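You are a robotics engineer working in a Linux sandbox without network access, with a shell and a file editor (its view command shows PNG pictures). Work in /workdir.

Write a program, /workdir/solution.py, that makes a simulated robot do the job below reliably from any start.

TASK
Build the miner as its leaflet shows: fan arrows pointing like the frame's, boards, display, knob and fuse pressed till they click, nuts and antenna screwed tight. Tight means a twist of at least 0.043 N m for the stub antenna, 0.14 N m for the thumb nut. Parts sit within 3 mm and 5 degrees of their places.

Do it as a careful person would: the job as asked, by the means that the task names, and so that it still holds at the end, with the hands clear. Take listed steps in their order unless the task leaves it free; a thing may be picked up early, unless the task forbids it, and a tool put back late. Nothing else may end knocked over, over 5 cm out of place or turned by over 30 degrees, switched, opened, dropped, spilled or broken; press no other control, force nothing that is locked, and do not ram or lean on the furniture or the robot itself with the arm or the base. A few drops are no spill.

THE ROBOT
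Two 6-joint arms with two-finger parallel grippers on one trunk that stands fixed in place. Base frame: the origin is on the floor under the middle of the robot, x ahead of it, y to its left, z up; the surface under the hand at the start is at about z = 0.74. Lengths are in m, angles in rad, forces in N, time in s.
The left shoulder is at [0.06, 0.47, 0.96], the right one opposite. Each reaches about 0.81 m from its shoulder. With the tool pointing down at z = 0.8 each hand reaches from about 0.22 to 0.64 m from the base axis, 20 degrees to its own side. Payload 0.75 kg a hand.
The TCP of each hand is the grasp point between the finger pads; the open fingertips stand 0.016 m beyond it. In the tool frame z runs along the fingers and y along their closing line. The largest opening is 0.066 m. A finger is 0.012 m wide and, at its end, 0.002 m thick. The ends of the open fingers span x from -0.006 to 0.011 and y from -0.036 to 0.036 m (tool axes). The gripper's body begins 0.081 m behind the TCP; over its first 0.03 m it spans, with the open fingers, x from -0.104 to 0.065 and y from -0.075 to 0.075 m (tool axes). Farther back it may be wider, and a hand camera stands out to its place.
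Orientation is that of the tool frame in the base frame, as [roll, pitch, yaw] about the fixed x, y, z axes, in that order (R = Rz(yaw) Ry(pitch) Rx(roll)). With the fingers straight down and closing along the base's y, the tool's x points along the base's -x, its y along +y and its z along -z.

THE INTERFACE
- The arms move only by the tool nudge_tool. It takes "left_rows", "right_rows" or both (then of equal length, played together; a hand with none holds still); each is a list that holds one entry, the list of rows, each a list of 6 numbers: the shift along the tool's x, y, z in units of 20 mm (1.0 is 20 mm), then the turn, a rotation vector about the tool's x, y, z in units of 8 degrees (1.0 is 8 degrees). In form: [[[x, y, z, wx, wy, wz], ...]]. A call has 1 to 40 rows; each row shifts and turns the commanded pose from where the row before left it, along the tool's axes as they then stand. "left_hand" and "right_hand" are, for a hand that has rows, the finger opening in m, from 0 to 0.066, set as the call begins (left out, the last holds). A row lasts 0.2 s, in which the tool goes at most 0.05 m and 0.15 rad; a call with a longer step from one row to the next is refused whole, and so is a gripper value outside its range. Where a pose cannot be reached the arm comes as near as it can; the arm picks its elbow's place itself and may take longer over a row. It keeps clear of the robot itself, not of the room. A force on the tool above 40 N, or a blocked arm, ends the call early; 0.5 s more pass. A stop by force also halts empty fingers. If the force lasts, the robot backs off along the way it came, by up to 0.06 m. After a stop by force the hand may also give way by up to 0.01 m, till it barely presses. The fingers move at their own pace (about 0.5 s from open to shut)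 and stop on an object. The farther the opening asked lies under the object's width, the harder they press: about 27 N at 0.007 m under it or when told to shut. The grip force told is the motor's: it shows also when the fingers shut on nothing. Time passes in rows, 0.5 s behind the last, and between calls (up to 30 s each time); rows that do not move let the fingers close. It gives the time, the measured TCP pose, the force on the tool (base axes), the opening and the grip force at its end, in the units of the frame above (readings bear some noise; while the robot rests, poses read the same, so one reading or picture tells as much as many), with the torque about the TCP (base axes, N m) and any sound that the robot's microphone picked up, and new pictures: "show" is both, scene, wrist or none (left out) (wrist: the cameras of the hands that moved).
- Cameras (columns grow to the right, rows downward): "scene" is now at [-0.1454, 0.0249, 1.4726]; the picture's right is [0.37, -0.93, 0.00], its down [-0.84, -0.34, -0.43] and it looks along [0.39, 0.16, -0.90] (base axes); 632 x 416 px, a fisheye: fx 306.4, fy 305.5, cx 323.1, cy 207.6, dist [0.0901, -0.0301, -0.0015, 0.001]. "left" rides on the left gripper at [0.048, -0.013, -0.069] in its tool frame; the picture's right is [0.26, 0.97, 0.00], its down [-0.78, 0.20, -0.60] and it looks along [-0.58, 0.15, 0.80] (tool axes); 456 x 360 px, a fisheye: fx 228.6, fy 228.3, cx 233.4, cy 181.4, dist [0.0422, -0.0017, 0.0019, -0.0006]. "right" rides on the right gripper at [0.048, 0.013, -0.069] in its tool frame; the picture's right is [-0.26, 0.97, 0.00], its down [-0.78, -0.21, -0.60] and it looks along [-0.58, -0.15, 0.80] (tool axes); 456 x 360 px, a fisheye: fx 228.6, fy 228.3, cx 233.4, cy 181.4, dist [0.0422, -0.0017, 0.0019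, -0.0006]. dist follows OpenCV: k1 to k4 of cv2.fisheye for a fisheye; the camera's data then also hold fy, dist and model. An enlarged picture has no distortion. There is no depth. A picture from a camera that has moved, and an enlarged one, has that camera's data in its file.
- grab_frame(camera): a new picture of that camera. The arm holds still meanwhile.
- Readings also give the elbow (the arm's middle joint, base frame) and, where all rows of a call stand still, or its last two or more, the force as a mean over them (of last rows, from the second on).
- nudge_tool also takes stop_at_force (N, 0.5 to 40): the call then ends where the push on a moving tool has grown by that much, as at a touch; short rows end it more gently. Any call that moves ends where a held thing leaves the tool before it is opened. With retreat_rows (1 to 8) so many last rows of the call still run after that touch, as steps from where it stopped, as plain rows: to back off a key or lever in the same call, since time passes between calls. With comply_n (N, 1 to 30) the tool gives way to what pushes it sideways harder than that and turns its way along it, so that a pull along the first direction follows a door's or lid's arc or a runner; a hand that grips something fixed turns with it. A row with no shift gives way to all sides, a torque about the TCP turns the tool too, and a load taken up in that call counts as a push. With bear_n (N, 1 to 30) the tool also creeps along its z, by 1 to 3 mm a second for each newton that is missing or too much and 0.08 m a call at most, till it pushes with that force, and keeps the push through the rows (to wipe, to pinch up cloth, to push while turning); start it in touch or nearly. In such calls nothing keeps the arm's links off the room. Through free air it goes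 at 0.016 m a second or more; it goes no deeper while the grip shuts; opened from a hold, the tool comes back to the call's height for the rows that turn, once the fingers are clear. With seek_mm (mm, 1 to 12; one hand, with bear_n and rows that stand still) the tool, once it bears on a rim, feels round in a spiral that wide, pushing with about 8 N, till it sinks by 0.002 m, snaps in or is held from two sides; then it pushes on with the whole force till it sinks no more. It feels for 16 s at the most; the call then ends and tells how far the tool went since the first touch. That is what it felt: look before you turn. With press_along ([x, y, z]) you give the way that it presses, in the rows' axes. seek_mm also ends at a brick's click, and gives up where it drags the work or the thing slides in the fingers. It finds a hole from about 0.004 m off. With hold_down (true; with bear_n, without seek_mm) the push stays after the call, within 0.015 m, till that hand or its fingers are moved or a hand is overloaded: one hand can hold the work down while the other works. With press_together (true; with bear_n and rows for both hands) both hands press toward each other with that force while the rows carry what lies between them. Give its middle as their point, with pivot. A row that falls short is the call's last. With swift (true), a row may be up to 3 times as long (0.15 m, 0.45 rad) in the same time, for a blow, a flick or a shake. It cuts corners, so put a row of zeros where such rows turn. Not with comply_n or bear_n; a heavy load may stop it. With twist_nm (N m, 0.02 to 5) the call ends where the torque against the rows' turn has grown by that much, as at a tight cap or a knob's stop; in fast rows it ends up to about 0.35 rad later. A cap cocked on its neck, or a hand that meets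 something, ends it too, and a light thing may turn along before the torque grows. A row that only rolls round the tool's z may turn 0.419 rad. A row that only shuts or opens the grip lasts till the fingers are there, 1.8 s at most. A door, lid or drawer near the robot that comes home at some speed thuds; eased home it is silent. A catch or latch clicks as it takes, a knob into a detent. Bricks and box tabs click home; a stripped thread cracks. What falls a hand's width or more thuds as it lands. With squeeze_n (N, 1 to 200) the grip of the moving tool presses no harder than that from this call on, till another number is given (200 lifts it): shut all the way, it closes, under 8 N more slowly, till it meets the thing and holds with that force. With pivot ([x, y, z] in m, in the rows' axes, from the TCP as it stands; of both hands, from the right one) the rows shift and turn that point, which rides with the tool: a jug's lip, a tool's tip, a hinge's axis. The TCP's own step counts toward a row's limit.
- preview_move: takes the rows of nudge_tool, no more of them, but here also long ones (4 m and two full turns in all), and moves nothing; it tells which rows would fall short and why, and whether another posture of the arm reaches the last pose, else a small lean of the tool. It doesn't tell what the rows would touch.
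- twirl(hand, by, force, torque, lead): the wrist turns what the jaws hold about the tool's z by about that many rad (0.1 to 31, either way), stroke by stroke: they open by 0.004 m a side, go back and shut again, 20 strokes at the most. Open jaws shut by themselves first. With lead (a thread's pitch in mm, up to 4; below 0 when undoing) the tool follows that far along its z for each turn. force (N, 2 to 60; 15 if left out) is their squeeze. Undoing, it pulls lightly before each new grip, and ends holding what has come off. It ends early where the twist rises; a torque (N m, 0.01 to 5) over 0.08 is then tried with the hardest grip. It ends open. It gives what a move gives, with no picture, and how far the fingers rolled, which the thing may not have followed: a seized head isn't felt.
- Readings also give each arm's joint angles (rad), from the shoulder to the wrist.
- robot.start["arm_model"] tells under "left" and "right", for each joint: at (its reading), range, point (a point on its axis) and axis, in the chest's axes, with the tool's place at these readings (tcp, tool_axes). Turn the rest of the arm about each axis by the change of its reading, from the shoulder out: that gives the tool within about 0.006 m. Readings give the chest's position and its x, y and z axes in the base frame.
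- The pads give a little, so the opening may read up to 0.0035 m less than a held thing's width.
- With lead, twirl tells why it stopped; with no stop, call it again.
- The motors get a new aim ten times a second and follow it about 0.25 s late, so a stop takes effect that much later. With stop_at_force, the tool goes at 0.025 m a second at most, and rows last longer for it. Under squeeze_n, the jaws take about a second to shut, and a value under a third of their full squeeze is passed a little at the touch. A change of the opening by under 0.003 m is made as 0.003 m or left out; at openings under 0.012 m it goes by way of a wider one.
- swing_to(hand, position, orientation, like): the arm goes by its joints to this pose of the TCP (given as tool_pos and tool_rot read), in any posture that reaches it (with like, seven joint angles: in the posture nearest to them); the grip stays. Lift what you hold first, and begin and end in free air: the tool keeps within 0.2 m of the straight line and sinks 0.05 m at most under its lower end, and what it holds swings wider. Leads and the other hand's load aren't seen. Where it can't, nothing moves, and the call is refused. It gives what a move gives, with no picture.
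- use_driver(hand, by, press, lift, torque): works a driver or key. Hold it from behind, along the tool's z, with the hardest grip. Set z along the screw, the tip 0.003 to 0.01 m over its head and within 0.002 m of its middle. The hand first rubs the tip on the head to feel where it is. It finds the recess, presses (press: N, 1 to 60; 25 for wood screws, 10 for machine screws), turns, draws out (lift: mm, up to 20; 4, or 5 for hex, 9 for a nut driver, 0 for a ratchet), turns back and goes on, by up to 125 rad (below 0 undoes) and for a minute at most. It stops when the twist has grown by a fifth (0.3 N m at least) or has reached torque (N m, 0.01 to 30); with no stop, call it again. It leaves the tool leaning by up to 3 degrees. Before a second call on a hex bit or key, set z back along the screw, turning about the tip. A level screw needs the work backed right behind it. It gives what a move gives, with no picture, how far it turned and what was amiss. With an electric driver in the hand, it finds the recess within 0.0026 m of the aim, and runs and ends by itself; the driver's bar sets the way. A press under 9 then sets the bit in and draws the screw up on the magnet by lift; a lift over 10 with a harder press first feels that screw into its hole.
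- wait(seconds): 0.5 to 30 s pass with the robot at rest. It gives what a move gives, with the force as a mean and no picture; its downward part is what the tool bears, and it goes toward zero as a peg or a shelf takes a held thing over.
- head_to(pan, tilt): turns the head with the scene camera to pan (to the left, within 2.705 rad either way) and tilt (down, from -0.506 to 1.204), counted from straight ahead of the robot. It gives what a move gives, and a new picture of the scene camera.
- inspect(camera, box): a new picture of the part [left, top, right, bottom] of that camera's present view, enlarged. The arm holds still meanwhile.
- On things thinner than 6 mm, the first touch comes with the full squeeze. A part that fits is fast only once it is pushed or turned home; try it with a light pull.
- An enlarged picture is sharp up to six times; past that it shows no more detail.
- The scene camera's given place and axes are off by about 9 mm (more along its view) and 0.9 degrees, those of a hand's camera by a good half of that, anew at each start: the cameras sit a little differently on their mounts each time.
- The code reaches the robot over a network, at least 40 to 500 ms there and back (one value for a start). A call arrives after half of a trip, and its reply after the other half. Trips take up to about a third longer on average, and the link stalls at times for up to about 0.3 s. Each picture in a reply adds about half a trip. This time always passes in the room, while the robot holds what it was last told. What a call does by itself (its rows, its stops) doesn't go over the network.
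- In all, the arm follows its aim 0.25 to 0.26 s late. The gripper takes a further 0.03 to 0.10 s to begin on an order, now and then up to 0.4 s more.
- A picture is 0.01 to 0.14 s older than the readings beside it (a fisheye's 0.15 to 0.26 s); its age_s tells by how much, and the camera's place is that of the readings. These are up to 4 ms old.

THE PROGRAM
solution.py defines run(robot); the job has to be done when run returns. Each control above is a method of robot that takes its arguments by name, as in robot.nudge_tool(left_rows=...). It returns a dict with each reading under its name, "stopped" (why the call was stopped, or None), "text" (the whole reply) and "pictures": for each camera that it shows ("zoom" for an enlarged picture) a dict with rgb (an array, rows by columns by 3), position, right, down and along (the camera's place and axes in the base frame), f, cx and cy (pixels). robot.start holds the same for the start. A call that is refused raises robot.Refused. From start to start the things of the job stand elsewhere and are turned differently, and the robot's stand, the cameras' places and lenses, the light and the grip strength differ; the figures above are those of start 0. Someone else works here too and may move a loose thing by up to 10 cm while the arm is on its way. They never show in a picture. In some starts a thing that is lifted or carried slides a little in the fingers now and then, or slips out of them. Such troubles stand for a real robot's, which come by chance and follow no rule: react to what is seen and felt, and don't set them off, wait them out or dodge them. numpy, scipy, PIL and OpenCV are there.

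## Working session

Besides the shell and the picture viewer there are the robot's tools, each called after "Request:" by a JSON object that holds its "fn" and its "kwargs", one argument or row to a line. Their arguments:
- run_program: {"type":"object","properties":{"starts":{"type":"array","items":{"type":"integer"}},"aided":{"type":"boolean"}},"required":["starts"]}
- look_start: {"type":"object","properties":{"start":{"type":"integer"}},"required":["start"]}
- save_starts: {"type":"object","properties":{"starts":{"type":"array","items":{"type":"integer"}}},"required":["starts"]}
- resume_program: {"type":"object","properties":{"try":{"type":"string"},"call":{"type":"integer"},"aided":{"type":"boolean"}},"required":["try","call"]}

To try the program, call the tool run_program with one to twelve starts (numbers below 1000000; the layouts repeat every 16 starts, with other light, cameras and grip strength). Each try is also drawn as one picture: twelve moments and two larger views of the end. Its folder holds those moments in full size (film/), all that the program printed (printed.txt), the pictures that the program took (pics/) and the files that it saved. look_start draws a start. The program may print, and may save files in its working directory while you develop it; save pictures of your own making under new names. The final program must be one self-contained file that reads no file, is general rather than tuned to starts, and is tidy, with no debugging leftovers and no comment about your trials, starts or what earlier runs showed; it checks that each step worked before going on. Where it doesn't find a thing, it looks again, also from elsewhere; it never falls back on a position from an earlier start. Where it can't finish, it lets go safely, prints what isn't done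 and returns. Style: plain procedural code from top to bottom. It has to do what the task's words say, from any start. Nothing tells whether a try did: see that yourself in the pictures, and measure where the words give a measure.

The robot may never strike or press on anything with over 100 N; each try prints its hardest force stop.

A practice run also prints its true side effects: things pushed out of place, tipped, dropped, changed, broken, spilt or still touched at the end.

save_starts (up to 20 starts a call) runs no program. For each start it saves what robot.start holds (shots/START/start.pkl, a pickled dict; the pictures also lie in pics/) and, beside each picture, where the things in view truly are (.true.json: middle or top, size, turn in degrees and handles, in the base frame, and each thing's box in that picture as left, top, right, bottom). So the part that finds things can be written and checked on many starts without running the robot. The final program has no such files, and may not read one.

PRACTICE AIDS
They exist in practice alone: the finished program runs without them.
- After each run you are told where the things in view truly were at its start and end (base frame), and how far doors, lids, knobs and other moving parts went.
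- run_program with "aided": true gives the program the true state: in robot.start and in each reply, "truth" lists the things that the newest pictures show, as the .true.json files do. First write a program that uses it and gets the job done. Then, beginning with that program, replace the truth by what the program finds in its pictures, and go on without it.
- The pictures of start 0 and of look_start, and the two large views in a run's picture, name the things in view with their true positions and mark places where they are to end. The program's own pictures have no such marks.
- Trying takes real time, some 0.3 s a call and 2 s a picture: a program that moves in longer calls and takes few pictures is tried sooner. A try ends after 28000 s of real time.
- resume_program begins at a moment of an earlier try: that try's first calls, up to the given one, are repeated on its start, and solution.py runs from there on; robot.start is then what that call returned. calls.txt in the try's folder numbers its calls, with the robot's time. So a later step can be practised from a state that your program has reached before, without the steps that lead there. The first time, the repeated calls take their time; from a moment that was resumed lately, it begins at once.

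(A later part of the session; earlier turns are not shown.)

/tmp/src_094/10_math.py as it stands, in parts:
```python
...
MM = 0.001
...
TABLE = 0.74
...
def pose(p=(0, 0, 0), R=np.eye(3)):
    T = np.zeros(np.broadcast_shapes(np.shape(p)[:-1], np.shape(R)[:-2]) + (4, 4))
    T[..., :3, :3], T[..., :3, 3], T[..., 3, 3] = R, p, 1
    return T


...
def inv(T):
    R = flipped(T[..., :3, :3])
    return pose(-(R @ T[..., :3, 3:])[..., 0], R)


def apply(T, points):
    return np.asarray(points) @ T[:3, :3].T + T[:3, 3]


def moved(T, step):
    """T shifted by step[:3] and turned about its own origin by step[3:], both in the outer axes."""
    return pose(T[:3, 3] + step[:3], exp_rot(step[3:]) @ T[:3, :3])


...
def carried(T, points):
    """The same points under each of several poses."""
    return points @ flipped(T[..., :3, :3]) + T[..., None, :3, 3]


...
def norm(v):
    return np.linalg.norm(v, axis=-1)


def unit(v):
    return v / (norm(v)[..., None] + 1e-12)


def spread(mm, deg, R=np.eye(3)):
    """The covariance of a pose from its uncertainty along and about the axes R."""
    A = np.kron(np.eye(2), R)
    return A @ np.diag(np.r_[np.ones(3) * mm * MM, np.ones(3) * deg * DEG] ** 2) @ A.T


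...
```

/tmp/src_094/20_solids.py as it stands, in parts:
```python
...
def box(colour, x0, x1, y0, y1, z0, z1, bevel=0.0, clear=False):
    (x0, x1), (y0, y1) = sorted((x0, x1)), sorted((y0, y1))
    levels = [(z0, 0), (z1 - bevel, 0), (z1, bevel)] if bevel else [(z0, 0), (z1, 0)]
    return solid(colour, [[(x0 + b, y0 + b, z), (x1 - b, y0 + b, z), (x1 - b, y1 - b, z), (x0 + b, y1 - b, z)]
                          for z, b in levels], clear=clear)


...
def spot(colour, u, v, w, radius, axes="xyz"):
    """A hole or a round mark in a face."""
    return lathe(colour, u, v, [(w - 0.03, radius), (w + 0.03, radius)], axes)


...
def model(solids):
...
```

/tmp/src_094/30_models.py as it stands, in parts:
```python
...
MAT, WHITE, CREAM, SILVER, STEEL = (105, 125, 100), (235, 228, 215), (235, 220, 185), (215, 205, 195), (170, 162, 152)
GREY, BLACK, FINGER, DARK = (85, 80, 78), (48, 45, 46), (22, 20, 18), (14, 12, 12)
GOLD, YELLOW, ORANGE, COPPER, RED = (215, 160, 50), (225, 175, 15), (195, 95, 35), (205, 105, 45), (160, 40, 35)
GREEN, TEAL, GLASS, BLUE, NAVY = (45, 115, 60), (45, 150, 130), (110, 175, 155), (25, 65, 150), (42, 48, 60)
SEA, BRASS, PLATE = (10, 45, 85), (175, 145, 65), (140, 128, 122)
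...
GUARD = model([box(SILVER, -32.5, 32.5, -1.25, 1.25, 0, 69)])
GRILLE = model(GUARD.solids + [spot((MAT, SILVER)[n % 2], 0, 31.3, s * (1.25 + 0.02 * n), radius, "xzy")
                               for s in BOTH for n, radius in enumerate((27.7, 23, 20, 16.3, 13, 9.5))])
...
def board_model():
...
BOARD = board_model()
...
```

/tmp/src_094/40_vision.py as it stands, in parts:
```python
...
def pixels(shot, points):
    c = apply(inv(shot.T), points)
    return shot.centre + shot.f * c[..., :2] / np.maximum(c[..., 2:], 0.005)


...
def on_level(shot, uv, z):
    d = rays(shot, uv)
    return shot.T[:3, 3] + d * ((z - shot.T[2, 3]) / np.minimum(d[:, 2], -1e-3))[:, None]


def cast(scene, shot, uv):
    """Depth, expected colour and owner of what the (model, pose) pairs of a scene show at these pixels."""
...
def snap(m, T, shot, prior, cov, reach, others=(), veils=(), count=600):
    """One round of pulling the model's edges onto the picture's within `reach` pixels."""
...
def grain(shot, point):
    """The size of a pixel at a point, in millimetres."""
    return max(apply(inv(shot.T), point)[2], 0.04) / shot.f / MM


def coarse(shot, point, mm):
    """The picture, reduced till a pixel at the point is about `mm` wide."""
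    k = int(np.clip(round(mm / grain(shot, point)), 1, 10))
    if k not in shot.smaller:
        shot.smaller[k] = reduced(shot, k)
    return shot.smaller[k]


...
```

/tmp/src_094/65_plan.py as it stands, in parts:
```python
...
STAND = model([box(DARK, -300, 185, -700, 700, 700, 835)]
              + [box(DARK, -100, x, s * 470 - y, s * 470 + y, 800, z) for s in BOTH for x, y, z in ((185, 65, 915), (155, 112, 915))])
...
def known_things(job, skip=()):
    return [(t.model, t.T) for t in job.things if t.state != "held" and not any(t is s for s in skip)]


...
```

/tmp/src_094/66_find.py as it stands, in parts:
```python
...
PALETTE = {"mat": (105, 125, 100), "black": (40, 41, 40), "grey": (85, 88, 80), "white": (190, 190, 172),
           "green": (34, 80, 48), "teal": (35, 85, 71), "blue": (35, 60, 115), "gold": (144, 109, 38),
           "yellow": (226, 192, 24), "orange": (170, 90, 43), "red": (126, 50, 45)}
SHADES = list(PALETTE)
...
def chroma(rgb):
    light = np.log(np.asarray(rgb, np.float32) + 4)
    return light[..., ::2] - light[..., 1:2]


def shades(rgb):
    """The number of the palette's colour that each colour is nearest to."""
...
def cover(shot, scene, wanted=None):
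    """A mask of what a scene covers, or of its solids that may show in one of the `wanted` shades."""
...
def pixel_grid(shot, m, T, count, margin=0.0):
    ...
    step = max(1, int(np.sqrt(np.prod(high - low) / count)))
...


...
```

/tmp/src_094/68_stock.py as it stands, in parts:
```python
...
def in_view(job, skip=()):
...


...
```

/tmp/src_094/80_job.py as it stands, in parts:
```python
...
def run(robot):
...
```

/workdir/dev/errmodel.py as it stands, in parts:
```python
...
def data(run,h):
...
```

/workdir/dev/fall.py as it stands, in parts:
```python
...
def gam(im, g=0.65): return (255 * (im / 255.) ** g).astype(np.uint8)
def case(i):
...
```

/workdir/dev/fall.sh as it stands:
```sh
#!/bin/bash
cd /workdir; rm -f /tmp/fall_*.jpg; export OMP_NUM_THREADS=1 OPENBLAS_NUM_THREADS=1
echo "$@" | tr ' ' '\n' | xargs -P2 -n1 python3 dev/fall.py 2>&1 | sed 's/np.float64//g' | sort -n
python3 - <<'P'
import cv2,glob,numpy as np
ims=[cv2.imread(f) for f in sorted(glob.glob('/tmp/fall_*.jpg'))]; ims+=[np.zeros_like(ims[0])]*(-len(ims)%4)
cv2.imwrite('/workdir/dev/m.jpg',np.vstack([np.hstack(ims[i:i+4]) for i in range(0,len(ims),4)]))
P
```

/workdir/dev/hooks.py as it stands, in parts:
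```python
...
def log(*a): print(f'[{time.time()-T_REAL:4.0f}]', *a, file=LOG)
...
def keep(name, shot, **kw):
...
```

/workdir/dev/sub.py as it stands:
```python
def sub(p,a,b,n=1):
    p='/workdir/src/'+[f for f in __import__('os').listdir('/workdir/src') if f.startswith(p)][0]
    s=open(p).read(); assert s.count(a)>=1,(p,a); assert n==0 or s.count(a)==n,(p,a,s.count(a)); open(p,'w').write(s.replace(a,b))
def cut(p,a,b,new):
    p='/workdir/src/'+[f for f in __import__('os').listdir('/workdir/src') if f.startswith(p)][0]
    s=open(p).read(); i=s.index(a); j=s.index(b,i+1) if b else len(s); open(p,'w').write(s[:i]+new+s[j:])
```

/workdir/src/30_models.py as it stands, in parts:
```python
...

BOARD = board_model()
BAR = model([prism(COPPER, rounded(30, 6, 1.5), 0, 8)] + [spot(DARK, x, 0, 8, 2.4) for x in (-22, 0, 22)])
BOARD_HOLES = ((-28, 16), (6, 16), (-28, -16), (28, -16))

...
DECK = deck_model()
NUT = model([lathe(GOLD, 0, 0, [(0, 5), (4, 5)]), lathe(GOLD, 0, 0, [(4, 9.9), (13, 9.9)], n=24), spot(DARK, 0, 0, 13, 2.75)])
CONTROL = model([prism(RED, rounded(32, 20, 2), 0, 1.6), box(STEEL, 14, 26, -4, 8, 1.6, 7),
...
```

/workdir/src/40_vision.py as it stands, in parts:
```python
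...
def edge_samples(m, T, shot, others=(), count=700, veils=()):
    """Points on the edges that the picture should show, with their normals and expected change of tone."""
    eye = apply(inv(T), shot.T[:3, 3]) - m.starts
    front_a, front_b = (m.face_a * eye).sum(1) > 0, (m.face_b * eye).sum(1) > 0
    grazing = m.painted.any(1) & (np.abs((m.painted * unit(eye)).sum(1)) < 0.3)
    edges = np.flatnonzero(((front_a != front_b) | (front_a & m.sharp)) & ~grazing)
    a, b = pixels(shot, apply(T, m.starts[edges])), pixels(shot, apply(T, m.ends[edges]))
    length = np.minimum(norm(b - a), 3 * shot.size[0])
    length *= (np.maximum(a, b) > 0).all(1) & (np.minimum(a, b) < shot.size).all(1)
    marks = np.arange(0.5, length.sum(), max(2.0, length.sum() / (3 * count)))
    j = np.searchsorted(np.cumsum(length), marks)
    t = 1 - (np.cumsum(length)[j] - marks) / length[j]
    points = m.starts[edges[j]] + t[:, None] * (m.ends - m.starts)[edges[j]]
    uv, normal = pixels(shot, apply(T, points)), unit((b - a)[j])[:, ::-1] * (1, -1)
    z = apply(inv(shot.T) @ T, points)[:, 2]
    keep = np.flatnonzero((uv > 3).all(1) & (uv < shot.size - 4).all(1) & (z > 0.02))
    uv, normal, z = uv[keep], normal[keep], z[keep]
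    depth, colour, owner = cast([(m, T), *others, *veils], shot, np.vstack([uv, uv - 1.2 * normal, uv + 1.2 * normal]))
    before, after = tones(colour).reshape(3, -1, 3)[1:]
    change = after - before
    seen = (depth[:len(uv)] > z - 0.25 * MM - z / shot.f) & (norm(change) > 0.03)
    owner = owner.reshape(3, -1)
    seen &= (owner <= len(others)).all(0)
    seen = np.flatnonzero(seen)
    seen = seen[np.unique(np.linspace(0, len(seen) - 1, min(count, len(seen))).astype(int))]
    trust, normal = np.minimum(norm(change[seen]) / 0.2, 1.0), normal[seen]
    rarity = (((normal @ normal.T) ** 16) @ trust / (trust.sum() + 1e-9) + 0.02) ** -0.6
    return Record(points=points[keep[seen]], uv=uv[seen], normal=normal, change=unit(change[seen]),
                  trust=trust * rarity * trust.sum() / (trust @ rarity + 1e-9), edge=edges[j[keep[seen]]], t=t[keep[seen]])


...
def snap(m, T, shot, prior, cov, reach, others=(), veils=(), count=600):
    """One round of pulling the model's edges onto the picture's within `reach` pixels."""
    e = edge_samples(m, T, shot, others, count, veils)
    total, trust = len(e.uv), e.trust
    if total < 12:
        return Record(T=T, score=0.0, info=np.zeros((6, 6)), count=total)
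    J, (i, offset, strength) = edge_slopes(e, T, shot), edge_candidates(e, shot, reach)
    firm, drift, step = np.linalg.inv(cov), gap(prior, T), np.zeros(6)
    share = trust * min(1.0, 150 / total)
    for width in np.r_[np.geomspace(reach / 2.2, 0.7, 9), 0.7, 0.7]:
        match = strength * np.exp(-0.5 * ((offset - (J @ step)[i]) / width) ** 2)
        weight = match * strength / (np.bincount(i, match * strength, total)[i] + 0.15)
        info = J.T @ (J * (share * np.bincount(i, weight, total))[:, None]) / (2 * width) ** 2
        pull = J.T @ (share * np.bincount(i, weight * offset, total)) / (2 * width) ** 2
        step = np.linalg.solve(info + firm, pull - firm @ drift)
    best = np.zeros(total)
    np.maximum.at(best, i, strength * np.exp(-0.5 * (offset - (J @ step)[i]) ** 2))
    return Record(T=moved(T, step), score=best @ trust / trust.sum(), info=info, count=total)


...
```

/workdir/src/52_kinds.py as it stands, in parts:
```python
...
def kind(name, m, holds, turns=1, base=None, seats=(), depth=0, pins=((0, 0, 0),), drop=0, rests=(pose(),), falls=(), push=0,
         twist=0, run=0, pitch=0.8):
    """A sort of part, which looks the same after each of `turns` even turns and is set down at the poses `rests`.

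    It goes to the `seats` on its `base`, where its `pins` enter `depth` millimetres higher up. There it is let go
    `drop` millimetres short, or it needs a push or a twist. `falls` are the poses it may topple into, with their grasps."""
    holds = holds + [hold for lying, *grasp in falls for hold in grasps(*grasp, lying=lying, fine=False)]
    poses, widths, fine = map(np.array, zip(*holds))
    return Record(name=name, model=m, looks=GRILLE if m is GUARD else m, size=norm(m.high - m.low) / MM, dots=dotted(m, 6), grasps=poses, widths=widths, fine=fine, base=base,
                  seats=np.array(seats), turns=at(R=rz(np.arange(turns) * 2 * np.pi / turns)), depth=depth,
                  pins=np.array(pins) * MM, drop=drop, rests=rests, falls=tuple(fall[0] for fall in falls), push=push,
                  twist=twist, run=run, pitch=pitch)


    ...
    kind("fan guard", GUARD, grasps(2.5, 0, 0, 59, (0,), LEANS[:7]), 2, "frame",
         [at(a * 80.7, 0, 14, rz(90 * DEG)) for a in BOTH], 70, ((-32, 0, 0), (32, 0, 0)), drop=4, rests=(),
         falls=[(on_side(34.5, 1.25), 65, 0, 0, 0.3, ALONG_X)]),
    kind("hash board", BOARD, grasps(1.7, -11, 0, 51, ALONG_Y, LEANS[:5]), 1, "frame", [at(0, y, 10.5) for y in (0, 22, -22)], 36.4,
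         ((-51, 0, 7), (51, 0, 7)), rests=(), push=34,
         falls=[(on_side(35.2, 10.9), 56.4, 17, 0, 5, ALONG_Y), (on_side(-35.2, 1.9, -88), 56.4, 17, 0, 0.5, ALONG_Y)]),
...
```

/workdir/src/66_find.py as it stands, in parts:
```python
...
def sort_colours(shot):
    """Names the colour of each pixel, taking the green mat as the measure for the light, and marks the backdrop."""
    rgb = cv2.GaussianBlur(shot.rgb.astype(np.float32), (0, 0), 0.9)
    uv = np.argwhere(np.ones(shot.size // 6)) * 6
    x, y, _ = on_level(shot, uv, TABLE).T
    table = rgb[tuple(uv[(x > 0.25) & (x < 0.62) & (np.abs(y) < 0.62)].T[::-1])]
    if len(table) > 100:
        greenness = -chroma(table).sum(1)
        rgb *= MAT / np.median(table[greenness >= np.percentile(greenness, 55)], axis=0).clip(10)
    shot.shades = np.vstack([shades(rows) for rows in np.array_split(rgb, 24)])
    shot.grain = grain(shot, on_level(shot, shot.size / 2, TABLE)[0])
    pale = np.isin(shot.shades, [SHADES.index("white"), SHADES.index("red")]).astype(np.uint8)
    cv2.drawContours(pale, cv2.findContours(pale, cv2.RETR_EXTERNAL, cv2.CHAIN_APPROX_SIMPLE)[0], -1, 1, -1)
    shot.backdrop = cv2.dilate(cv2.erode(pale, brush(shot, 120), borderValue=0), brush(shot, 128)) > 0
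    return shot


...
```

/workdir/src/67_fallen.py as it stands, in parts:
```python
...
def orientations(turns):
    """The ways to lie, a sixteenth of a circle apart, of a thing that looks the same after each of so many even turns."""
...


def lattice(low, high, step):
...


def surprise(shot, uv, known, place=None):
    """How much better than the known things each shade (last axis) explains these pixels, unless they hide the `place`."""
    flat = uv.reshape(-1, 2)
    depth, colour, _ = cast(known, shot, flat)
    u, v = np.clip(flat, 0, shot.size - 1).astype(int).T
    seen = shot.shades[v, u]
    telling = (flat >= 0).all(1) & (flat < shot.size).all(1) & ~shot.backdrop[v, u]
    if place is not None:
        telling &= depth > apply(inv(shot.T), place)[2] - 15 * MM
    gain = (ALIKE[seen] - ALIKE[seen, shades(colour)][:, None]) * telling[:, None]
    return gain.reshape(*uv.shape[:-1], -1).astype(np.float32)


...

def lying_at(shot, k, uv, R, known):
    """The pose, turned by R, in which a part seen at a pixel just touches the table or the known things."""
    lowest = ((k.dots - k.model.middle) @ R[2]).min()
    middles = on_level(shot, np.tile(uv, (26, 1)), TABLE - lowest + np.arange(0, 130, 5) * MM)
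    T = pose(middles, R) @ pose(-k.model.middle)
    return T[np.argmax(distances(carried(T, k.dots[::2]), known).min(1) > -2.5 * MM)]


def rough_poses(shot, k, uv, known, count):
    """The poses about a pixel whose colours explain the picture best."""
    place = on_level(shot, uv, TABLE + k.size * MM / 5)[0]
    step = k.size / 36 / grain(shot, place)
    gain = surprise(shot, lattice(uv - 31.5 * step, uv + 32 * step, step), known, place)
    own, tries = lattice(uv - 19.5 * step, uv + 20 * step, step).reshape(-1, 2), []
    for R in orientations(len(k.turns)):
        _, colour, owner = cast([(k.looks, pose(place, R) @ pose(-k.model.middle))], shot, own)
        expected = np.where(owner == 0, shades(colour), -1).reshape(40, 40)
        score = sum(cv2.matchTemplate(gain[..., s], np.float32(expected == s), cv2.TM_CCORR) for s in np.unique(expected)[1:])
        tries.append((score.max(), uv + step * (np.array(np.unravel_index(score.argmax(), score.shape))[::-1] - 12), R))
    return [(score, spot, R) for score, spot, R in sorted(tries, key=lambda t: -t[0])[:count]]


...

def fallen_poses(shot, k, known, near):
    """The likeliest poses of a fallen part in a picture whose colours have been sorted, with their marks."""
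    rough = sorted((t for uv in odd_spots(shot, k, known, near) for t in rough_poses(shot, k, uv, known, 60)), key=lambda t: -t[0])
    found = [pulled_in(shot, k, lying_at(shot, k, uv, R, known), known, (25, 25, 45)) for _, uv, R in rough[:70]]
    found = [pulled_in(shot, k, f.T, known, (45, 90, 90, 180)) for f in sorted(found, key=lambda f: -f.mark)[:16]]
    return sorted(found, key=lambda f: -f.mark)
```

```bash
cd /workdir && python3 - <<'E'
exec(open('/workdir/dev/sub.py').read())
sub('67','np.where(owner == 0, shades(colour), -1)','np.where(owner == 0, shades(colour), 0)')
E
sed -i "s/| sort -n/| grep -v '^ ' | sort -n | uniq | head -40/" dev/fall.sh; time dev/fall.sh $(seq 0 25)
```

```text
0 knob 5.1s [((0.27), (0.55), 110), ((0.26), (0.53), 127), ((0.26), (0.5), 89)] [273. 194. 756.]
1 hash board 22.2s [((0.08), (0.29), 77), ((0.08), (0.26), 80), ((0.07), (0.28), 60)] [281. 239. 750.]
2 deck 18.7s [((0.51), (0.93), 172), ((0.51), (0.92), 172), ((0.47), (0.83), 8)] [431. -41. 734.]
3 thumb nut 5.5s [((0.44), (0.8), 1), ((0.44), (0.79), 2), ((0.44), (0.79), 1)] [376.   3. 745.]
4 control board 17.6s [((0.47), (0.86), 179), ((0.47), (0.85), 179)] [ 355. -138.  736.]
5 fan 22.4s [((0.42), (0.74), 1), ((0.4), (0.72), 0), ((0.38), (0.7), 90)] [277. 192. 767.]
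6 hash board 21.2s [((0.25), (0.66), 66), ((0.22), (0.6), 65), ((0.21), (0.57), 66)] [316.  49. 762.]
7 hash board 23.4s [((0.11), (0.29), 104), ((0.11), (0.28), 112), ((0.11), (0.28), 113)] [250. 149. 792.]
8 thumb nut 4.2s [((0.48), (0.85), 1), ((0.48), (0.84), 1), ((0.48), (0.84), 1)] [443. -59. 744.]
9 knob 5.3s [((0.42), (0.73), 3), ((0.42), (0.73), 3), ((0.42), (0.73), 3)] [ 399. -417.  747.]
10 antenna 4.1s [((0.29), (0.87), 1), ((0.17), (0.45), 87), ((0.16), (0.43), 83)] [ 360. -385.  766.]
11 thumb nut 4.8s [((0.51), (0.86), 1), ((0.51), (0.86), 1), ((0.51), (0.86), 1)] [399. 357. 745.]
12 side panel 5.1s [((0.1), (0.57), 79), ((0.1), (0.55), 84), ((0.1), (0.54), 84)] [462. 182. 778.]
13 deck 13.1s [((0.49), (0.93), 180), ((0.46), (0.82), 1), ((0.45), (0.85), 180)] [427.  31. 727.]
14 control board 18.4s [((0.46), (0.86), 179), ((0.46), (0.86), 179), ((0.39), (0.73), 103)] [ 455. -177.  735.]
15 fuse 8.4s [((0.46), (0.78), 86), ((0.46), (0.78), 87), ((0.43), (0.75), 88)] [ 408. -372.  742.]
16 hash board 17.5s [((0.14), (0.28), 109), ((0.13), (0.26), 103), ((0.13), (0.27), 125)] [332. 173. 766.]
17 bus bar 6.1s [((0.25), (0.7), 179), ((0.25), (0.7), 178), ((0.24), (0.72), 1)] [ 706. -296.  743.]
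18 thumb nut 3.5s [((0.43), (0.74), 39), ((0.43), (0.74), 38), ((0.43), (0.74), 37)] [ 612. -394.  748.]
19 bus bar 9.8s [((0.38), (0.87), 178), ((0.37), (0.87), 178), ((0.37), (0.87), 178)] [ 464. -156.  743.]
20 control board 14.4s [((0.42), (0.82), 179), ((0.42), (0.82), 179), ((0.36), (0.71), 92)] [ 538. -285.  731.]
21 fuse 9.6s [((0.43), (0.74), 90), ((0.42), (0.73), 90), ((0.38), (0.67), 92)] [455. -92. 741.]
22 fuse 6.3s [((0.48), (0.89), 88), ((0.48), (0.89), 89), ((0.34), (0.68), 49)] [513. -92. 744.]
23 thumb nut 5.2s [((0.46), (0.8), 1), ((0.45), (0.8), 0), ((0.45), (0.79), 1)] [399.  38. 745.]
24 fan 17.5s [((0.31), (0.83), 132), ((0.31), (0.8), 3), ((0.3), (0.81), 86)] [652. 205. 781.]
25 bus bar 9.2s [((0.36), (0.92), 179), ((0.36), (0.91), 175), ((0.35), (0.91), 175)] [467. -85. 744.]
real	3m8.461s
user	6m4.951s
sys	0m6.146s
```

View /workdir/dev/m.jpg

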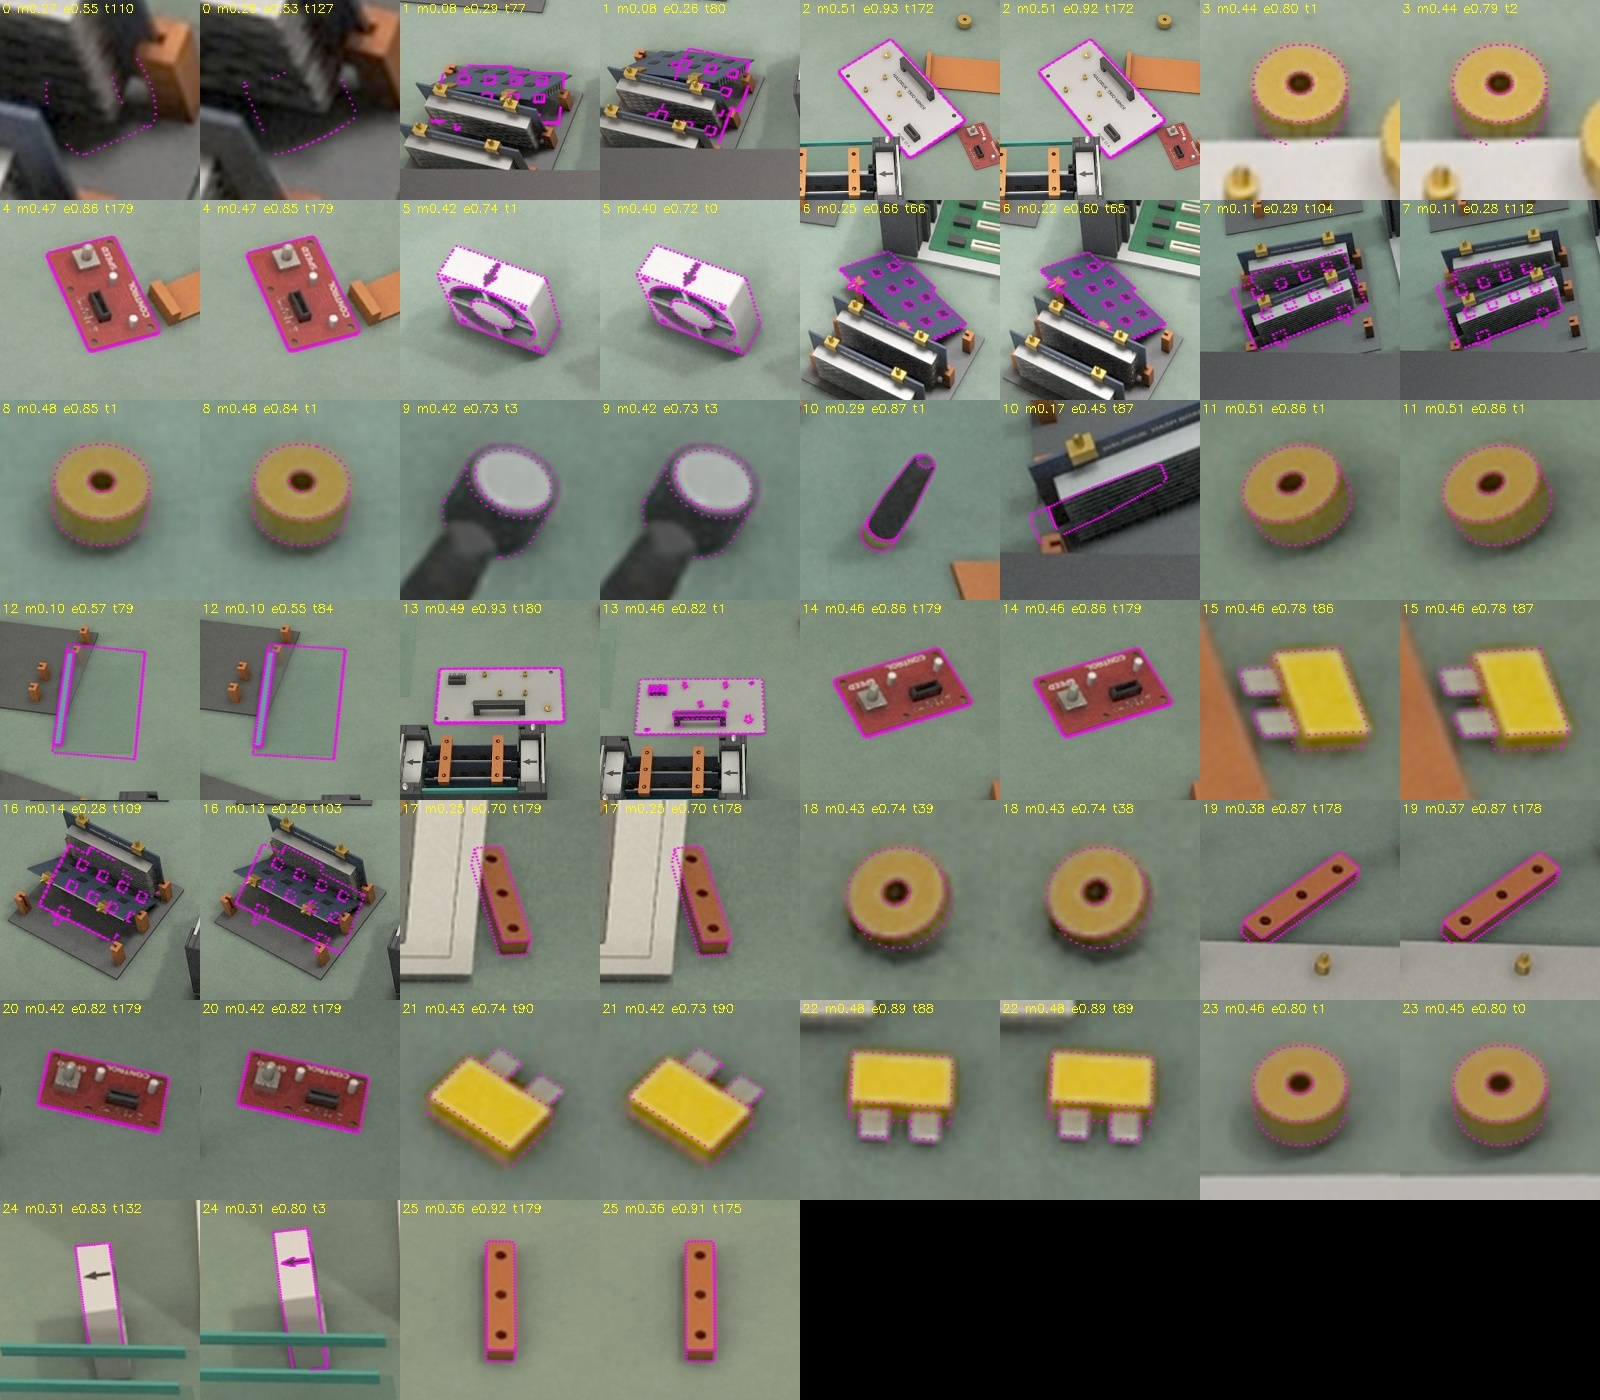

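```bash
cd /workdir && cat > /tmp/t.py <<'E'
import sys; sys.argv=sys.argv[:1]; __name__='x'
exec(open('/workdir/dev/fall.py').read())
pal=np.array(list(PALETTE.values()),np.uint8); rows=[]
print([(n,SHADES[shades(np.array(c)*f)]) for n,c in (('navy',NAVY),('silver',SILVER),('plate',PLATE),('gold',GOLD),('dark',DARK),('black',BLACK)) for f in (1,.5)])
for i in (1,7,16):
    job,shot,k,near=case(i); known=in_view(job)
    uv0=pixels(shot,np.r_[near[:2],0.77]); uv=lattice(uv0-160,uv0+160,1.0); u,v=uv.astype(int).transpose(2,0,1)
    _,col,_=cast(known,shot,uv.reshape(-1,2))
    rows.append(np.hstack([gam(shot.rgb[v,u]),gam(pal[shot.shades[v,u]]),gam(pal[shades(col)].reshape(*u.shape,3))]))
cv2.imwrite('/workdir/dev/m.jpg',np.vstack(rows)[...,::-1])
E
python3 /tmp/t.py
```

```text
[('navy', 'grey'), ('navy', 'black'), ('silver', 'white'), ('silver', 'grey'), ('plate', 'white'), ('plate', 'grey'), ('gold', 'gold'), ('gold', 'gold'), ('dark', 'black'), ('dark', 'black'), ('black', 'black'), ('black', 'black')]
```

View /workdir/dev/m.jpg

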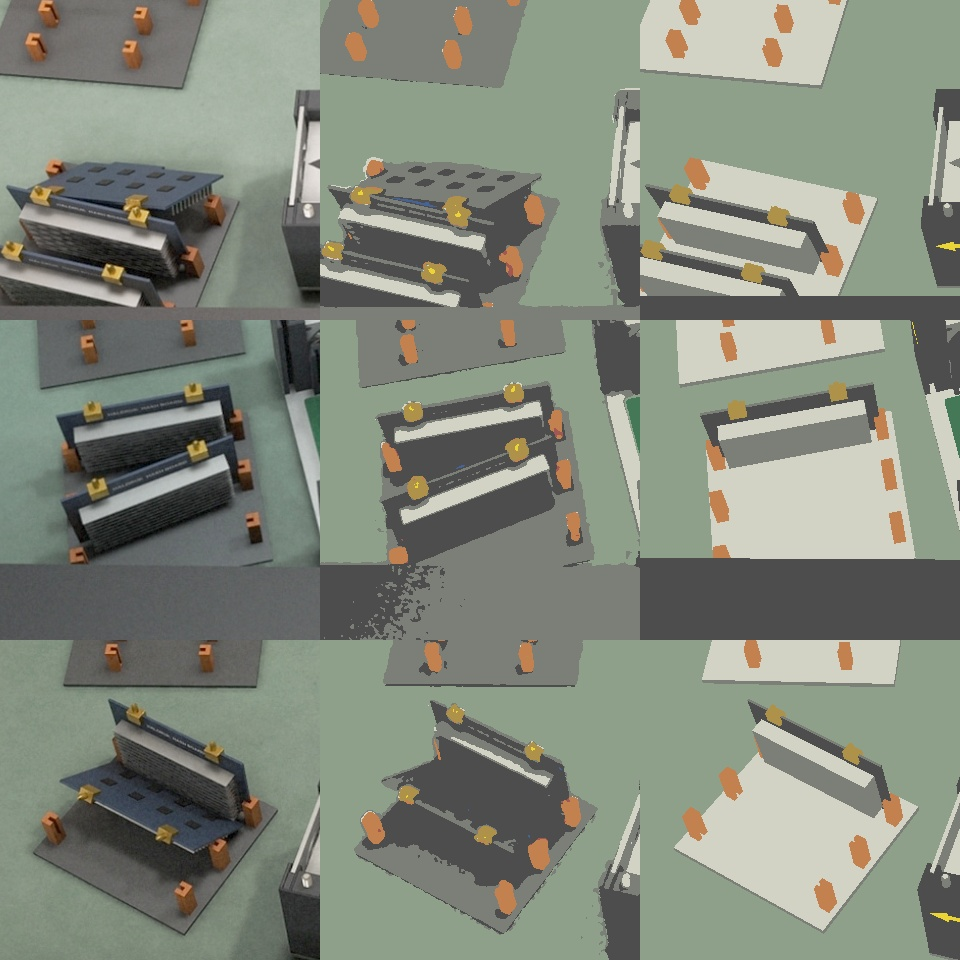

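```bash
cd /workdir && python3 - <<'E'
exec(open('/workdir/dev/sub.py').read())
sub('66','''    shot.shades = np.vstack([shades(rows)''','''    shot.balanced = rgb
    shot.shades = np.vstack([shades(rows)''')
E
cat > /tmp/t.py <<'E'
import sys; sys.argv=sys.argv[:1]; __name__='x'
exec(open('/workdir/dev/fall.py').read())
names={n:globals()[n] for n in 'MAT WHITE CREAM SILVER STEEL GREY BLACK DARK GOLD YELLOW ORANGE COPPER RED GREEN TEAL BLUE NAVY SEA BRASS PLATE'.split()}
ref=np.array(list(names.values()),float); data={}
for i in (0,5,7,11,16,19,23,24):
    job,shot,k,near=case(i); known=known_things(job)
    uv=lattice((200,150),(2200,800),3).reshape(-1,2); _,col,own=cast(known+[(STAND,pose())],shot,uv); u,v=uv.astype(int).T
    x,y,_=on_level(shot,uv,TABLE).T; ok=(own<len(known))&(x>0.2)&(x<0.7)&(abs(y)<0.6)
    n=(unit(col)@unit(ref).T-1e-9*np.abs(norm(col)[:,None]/norm(ref)-0.75)).argmax(1)
    for j,name in enumerate(names):
        m=ok&(n==j)
        if m.sum()>30:
            s=shot.balanced[v[m],u[m]]; data.setdefault(name,[]).append(np.c_[chroma(s)-chroma(col[m]),np.log((s.mean(1)+4)/(col[m].mean(1)+4))])
for name,d in data.items():
    med=np.array([np.median(a,0) for a in d]); a=np.vstack(d)
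    print(f'{name:7s}',chroma(names[name]),'off',np.median(med,0),'between',med.std(0),'iqr',(np.percentile(a,80,0)-np.percentile(a,20,0))/1.68,len(d))
E
python3 /tmp/t.py
```

```text
MAT     [-0.17 -0.22] off [ 0.01  0.01 -0.02] between [0.   0.   0.05] iqr [0.01 0.01 0.15] 8
WHITE   [ 0.03 -0.06] off [-0.04 -0.04 -0.31] between [0.01 0.01 0.29] iqr [0.03 0.02 0.4 ] 8
CREAM   [ 0.06 -0.17] off [-0.06 -0.08 -0.27] between [0.01 0.02 0.27] iqr [0.06 0.07 0.33] 6
SILVER  [ 0.05 -0.05] off [-0.04 -0.05 -0.23] between [0.01 0.01 0.13] iqr [0.02 0.02 0.32] 8
STEEL   [ 0.05 -0.06] off [ 0.12 -0.1  -0.29] between [0.08 0.02 0.21] iqr [0.28 0.03 0.32] 6
GREY    [ 0.06 -0.02] off [-0.15 -0.11 -0.13] between [0.05 0.02 0.24] iqr [0.25 0.05 0.57] 7
BLACK   [0.06 0.02] off [-0.08 -0.1   0.1 ] between [0.01 0.01 0.08] iqr [0.05 0.06 0.33] 8
DARK    [0.12 0.  ] off [-0.12 -0.11  0.61] between [0.2  0.15 0.25] iqr [0.38 0.53 0.64] 8
GOLD    [ 0.29 -1.11] off [-0.05  0.29 -0.24] between [0.02 0.03 0.07] iqr [0.09 0.27 0.26] 8
YELLOW  [ 0.25 -2.24] off [-0.09  0.78  0.13] between [0.04 0.3  0.18] iqr [0.08 0.69 0.27] 8
ORANGE  [ 0.7  -0.93] off [-0.06  0.24 -0.06] between [0.04 0.04 0.06] iqr [0.07 0.1  0.15] 8
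COPPER  [ 0.65 -0.8 ] off [-0.02  0.12 -0.19] between [0.01 0.01 0.03] iqr [0.12 0.11 0.15] 7
RED     [ 1.32 -0.12] off [-0.34 -0.04 -0.16] between [0.14 0.03 0.24] iqr [0.29 0.06 0.36] 8
GREEN   [-0.89 -0.62] off [ 0.34  0.23 -0.42] between [0.21 0.08 0.22] iqr [0.27 0.11 0.19] 7
TEAL    [-1.15 -0.14] off [ 0.34 -0.04  0.1 ] between [0.08 0.01 0.11] iqr [0.3  0.02 0.22] 7
BLUE    [-0.87  0.8 ] off [ 0.34 -0.18  0.24] between [0.04 0.02 0.15] iqr [0.13 0.09 0.29] 8
NAVY    [-0.12  0.21] off [ 0.01 -0.15  0.3 ] between [0.08 0.03 0.3 ] iqr [0.12 0.1  0.47] 8
BRASS   [ 0.18 -0.77] off [-0.07  0.12 -0.24] between [0.02 0.02 0.09] iqr [0.14 0.12 0.26] 7
PLATE   [ 0.09 -0.05] off [-0.1  -0.04 -0.62] between [0.01 0.01 0.08] iqr [0.02 0.03 0.2 ] 8
```

```bash
cd /workdir && python3 - <<'E'
exec(open('/workdir/dev/sub.py').read())
sub('40','''    marks = np.arange(0.5, length.sum(), max(2.0, length.sum() / (3 * count)))
''','''    spacing = max(2.0, length.sum() / (3 * count))
    marks = np.arange(0.5, length.sum(), spacing)
''')
sub('40','''    seen = np.flatnonzero(seen)
''','''    seen, extent = np.flatnonzero(seen), spacing * z[seen].sum() / shot.f
''')
sub('40',''', edge=edges[j[keep[seen]]], t=t[keep[seen]])''',''', extent=extent)''')
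sub('40','''info=np.zeros((6, 6)), count=total)''','''info=np.zeros((6, 6)), count=total, extent=0.0)''')
sub('40','''info=info, count=total)''','''info=info, count=total, extent=e.extent)''')
sub('30','''[spot(DARK, x, 0, 8, 2.4) for x in (-22, 0, 22)])''','''[spot(DARK, x, 0, z, 2.4) for x in (-22, 0, 22) for z in (0, 8)])''')
sub('30','''spot(DARK, 0, 0, 13, 2.75)])''','''*(spot(DARK, 0, 0, z, 2.75) for z in (0, 13))])''')
cut('67','def surprise(','def lying_at(','''def resemblance(seen, expected):
    """How well colours in a balanced picture go with those of models, which are purer and know no shadows."""
    hue = 0.75 * chroma(expected) + 0.25 * chroma(MAT)
    off = norm(chroma(seen) - hue) / (0.06 + 0.25 * norm(hue - chroma(PALETTE["grey"])))
    light = np.log((seen.mean(-1) + 4) / (np.mean(expected, -1) + 4)) + 0.15
    return np.float32(1 / (1 + (off ** 2 + (light / 0.6) ** 2) ** 2 / 4))


def backdrop_at(shot, uv, known, place=None):
    """The colours at some pixels, how well the known things explain them, and whether they can tell about a thing at `place`."""
    depth, colour, _ = cast(known, shot, uv.reshape(-1, 2))
    u, v = np.moveaxis(np.clip(uv, 0, shot.size - 1).astype(int), -1, 0)
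    telling = (uv >= 0).all(-1) & (uv < shot.size).all(-1) & ~shot.backdrop[v, u]
    if place is not None:
        telling &= depth.reshape(u.shape) > apply(inv(shot.T), place)[2] - 15 * MM
    seen, colour = shot.balanced[v, u], colour.reshape(*u.shape, 3)
    return Record(seen=seen, known=np.maximum(resemblance(seen, colour), resemblance(seen, 0.5 * colour)), telling=telling)


def gain(ground, colour):
    return (resemblance(ground.seen, colour) - ground.known) * ground.telling


def explained(shot, k, T, known):
    """How much of a picture a part at the pose T explains, as a share of its size squared."""
    uv = pixel_grid(shot, k.looks, T, 1500).astype(float)
    _, colour, owner = cast([(k.looks, T), *known], shot, uv)
    if not np.any(owner == 0):
        return 0.0
    share = gain(backdrop_at(shot, uv[owner == 0], known), colour[owner == 0]).sum() / len(uv)
    return share * np.prod(np.ptp(uv, axis=0)) * (grain(shot, T[:3, 3]) / k.size) ** 2


def odd_spots(shot, k, known, near):
    """The pixels about which most is unexplained that may be this part. Those count more that show the place `near`."""
    step = min(k.size / 12, 3)
    uv = lattice((0, 0), shot.size, step / shot.grain)
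    ground, places = backdrop_at(shot, uv, known), on_level(shot, uv.reshape(-1, 2), TABLE).reshape(*uv.shape[:2], 3)
    odd = np.max([gain(ground, 0.75 * colour) for colour in np.unique([s.colour for s in k.looks.solids], axis=0)], axis=0)
    odd = cv2.morphologyEx(odd.clip(0), cv2.MORPH_OPEN, np.ones((2, 2)))
    odd *= (places[..., 0] > 0.15) & (places[..., 0] < 0.8) & (np.abs(places[..., 1]) < 0.66)
    density = cv2.GaussianBlur(odd, (0, 0), k.size / step / 6)
    peaks = (density >= cv2.dilate(density, np.ones((int(k.size / step / 2) | 1,) * 2))) & (density > 0.04)
    worth = density[peaks] / (1 + (norm(places[peaks][:, :2] - near[:2]) / 0.15) ** 2)
    return uv[peaks][np.argsort(-worth)[:min(3, np.sum(worth > 0.3 * worth.max(initial=0)))]]


''')
cut('67','def rough_poses(','def fallen_poses(','''def rough_poses(shot, k, uv, known):
    """For each orientation of a part, how well and about which pixel near `uv` its colours explain the picture."""
    place = on_level(shot, uv, TABLE + k.size * MM / 5)[0]
    step = k.size / 29 / grain(shot, place)
    ground = backdrop_at(shot, lattice(uv - 25.5 * step, uv + 26 * step, step), known, place)
    own, gains = lattice(uv - 15.5 * step, uv + 16 * step, step).reshape(-1, 2), {}
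    for R in orientations(len(k.turns)):
        _, colour, owner = cast([(k.looks, pose(place, R) @ pose(-k.model.middle))], shot, own)
        code, score = np.where(owner == 0, np.c_[2 * np.log(colour.sum(1)), 8 * chroma(colour)].round() @ (1e4, 100, 1), 0), 0
        for n, first in zip(*np.unique(code, return_index=True)):
            if n not in gains:
                gains[n] = gain(ground, colour[first]) * (n > 0)
            score = score + cv2.matchTemplate(gains[n], np.float32(code == n).reshape(32, 32), cv2.TM_CCORR)
        yield score.max(), uv + step * (np.array(np.unravel_index(score.argmax(), score.shape))[::-1] - 10), R


def pulled_in(shot, k, T, known, pixels_per_size):
    """The pose near T that fits the picture's edges, with a mark for the edges and the colours that it explains."""
    for count in pixels_per_size:
        found = snap(k.looks, T, coarse(shot, T[:3, 3], k.size / count), T, spread(k.size / 15, 8), 4, known, count=250)
        T = found.T
    found.mark = max(found.score - 0.2, 0) * np.sqrt(found.extent / MM / k.size * max(explained(shot, k, T, known), 0))
    return found


''')
sub('67','rough_poses(shot, k, uv, known, 60)','rough_poses(shot, k, uv, known)')
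E
grep -n "\.edge\b\|e\.t\b" src/*.py dev/hooks.py; time dev/fall.sh 0 1 2 4 6 7 12 16 17 18 24 25
```

```text
0 knob 3.4s [((0.3), (0.63), 6), ((0.3), (0.63), 4), ((0.29), (0.62), 6)] [429.  89. 748.]
1 hash board 22.6s [((0.07), (0.33), 121), ((0.06), (0.31), 58), ((0.04), (0.28), 70)] [272. 230. 790.]
2 deck 16.3s [((0.93), (0.83), 8), ((0.87), (0.79), 7), ((0.68), (0.93), 172)] [431. -38. 757.]
4 control board 20.6s [((0.85), (0.76), 0), ((0.85), (0.76), 0), ((0.64), (0.86), 179)] [ 356. -138.  750.]
6 hash board 22.8s [((0.43), (0.66), 66), ((0.39), (0.6), 66), ((0.17), (0.38), 63)] [316.  49. 762.]
7 hash board 13.7s [((0.0), (0.1), 40), ((0.0), (0.11), 38), ((0.0), (0.16), 152)] [130. -43. 865.]
12 side panel 3.3s [((0.14), (0.54), 85), ((0.14), (0.53), 89), ((0.13), (0.53), 92)] [479. 188. 760.]
16 hash board 18.2s [((0.28), (0.56), 51), ((0.05), (0.3), 135), ((0.04), (0.27), 54)] [337. 179. 777.]
17 bus bar 4.7s [((0.31), (0.74), 178), ((0.31), (0.73), 179), ((0.3), (0.73), 179)] [ 705. -296.  744.]
18 thumb nut 1.9s [((0.61), (0.74), 39), ((0.61), (0.74), 38), ((0.61), (0.74), 36)] [ 612. -394.  748.]
24 fan 9.8s [((0.37), (0.76), 0), ((0.37), (0.76), 0), ((0.35), (0.72), 0)] [646. 202. 776.]
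25 bus bar 5.6s [((0.44), (0.85), 1), ((0.44), (0.85), 1), ((0.44), (0.85), 179)] [467. -85. 745.]
real	1m30.638s
user	2m52.499s
sys	0m2.875s
```

View /workdir/dev/m.jpg

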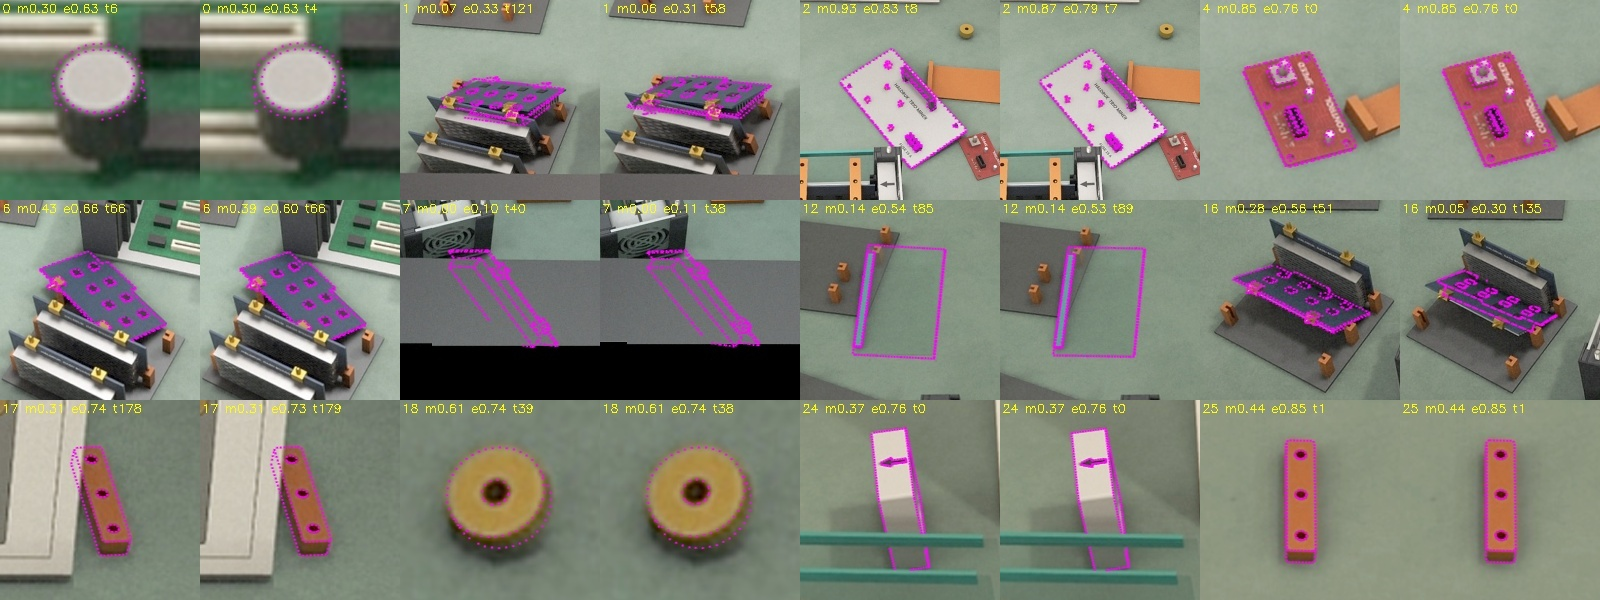

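```bash
cd /workdir && python3 - <<'E'
exec(open('/workdir/dev/sub.py').read())
sub('67','''    depth, colour, _ = cast(known, shot, uv.reshape(-1, 2))
    u, v = np.moveaxis(np.clip(uv, 0, shot.size - 1).astype(int), -1, 0)
    telling = (uv >= 0).all(-1) & (uv < shot.size).all(-1) & ~shot.backdrop[v, u]
''','''    depth, colour, _ = cast(known, shot, uv.reshape(-1, 2))
    u, v = np.moveaxis(np.clip(uv, 0, shot.size - 1).astype(int), -1, 0)
    telling = (uv >= 0).all(-1) & (uv < shot.size).all(-1) & ~shot.backdrop[v, u] & ~shot.robot[v, u]
''')
sub('67','''    rough = sorted(''','''    shot.robot = cover(shot, known[:3])
    rough = sorted(''')
sub('67','''    found = [pulled_in(shot, k, f.T, known, (45, 90, 90, 180)) for f in sorted(found, key=lambda f: -f.mark)[:16]]
    return sorted(found, key=lambda f: -f.mark)
''','''    steps = np.random.default_rng(0).normal(size=(12, 6)) @ np.sqrt(spread(k.size / 40, 8))
    for _ in range(2):
        for f in leaders(k, found, 3):
            found += [pulled_in(shot, k, T, known, (35, 35, 45)) for T in moved(f.T @ pose(k.model.middle), steps) @ pose(-k.model.middle)]
    return leaders(k, [pulled_in(shot, k, f.T, known, (45, 90, 90, 180)) for f in leaders(k, found, 10)], 5)
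''')
sub('67','''def fallen_poses(''','''def apart(k, A, B):
    """How far a part at one pose is from looking as it does at another."""
    corners = apply(A, k.model.outline)
    return norm(carried(B @ k.turns, k.model.outline) - corners).max(1).min()


def leaders(k, found, count):
    """The best of the found poses, without those that are nearly the same as a better one."""
    best = []
    for f in sorted(found, key=lambda f: -f.mark):
        if len(best) < count and all(apart(k, f.T, b.T) > k.size * MM / 10 for b in best):
            best.append(f)
    return best


def fallen_poses(''')
sub('30','''BOARD = board_model()
''','''BOARD = board_model()
FINNED_BOARD = model(BOARD.solids + [box(GREY, -44.25, 44.25, -10.93, -10.87, 10, 47.6)])
''')
sub('52','looks=GRILLE if m is GUARD else m','looks=looks or m')
sub('52','twist=0, run=0, pitch=0.8)','twist=0, run=0, pitch=0.8, looks=None)')
sub('52','drop=4, rests=(),','drop=4, rests=(), looks=GRILLE,')
sub('52','rests=(), push=34,','rests=(), push=34, looks=FINNED_BOARD,')
E
grep -n "^def moved" -A6 src/10_math.py; grep -n "^def hands" -A4 src/*.py; time dev/fall.sh 1 6 7 16 12 17; python3 - <<'E'
import sys; sys.argv=sys.argv[:1]; __name__='x'
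exec(open('/workdir/dev/fall.py').read())
import cProfile,pstats
job,shot,k,near=case(1); known=in_view(job)
cProfile.run('fallen_poses(shot,k,known,near)','/tmp/prof'); s=pstats.Stats('/tmp/prof'); 
for (f,l,n),v in sorted(s.stats.items(),key=lambda t:-t[1][3])[:16]: print(n,v[0],round(v[2],1),round(v[3],1))
E
```

```text
81:def moved(T, step):
82-    """T shifted by step[:3] and turned about its own origin by step[3:], both in the outer axes."""
83-    return pose(T[:3, 3] + step[:3], exp_rot(step[3:]) @ T[:3, :3])
84-
85-
86-def shifted(T, shift):
87-    return pose(T[..., :3, 3] + shift, T[..., :3, :3])
src/60_sight.py:56:def hands(job):
src/60_sight.py-57-    """Both hands as (model, pose) pairs."""
src/60_sight.py-58-    return [(hand_model(arm.side, round(arm.opening)), tool(arm)) for arm in job.arms]
src/60_sight.py-59-
src/60_sight.py-60-
Traceback (most recent call last):
ValueError: operands could not be broadcast together with shapes (3,) (3,6) Traceback (most recent call last):
  File "<stdin>", line 2, in <module>
IndexError: list index out of range

real	0m37.755s
user	1m8.884s
sys	0m1.016s
Traceback (most recent call last):
  File "<stdin>", line 5, in <module>
  File "<string>", line 1, in <module>
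  File "<string>", line 1603, in fallen_poses
  File "<string>", line 83, in moved
ValueError: operands could not be broadcast together with shapes (3,) (3,6) 
```

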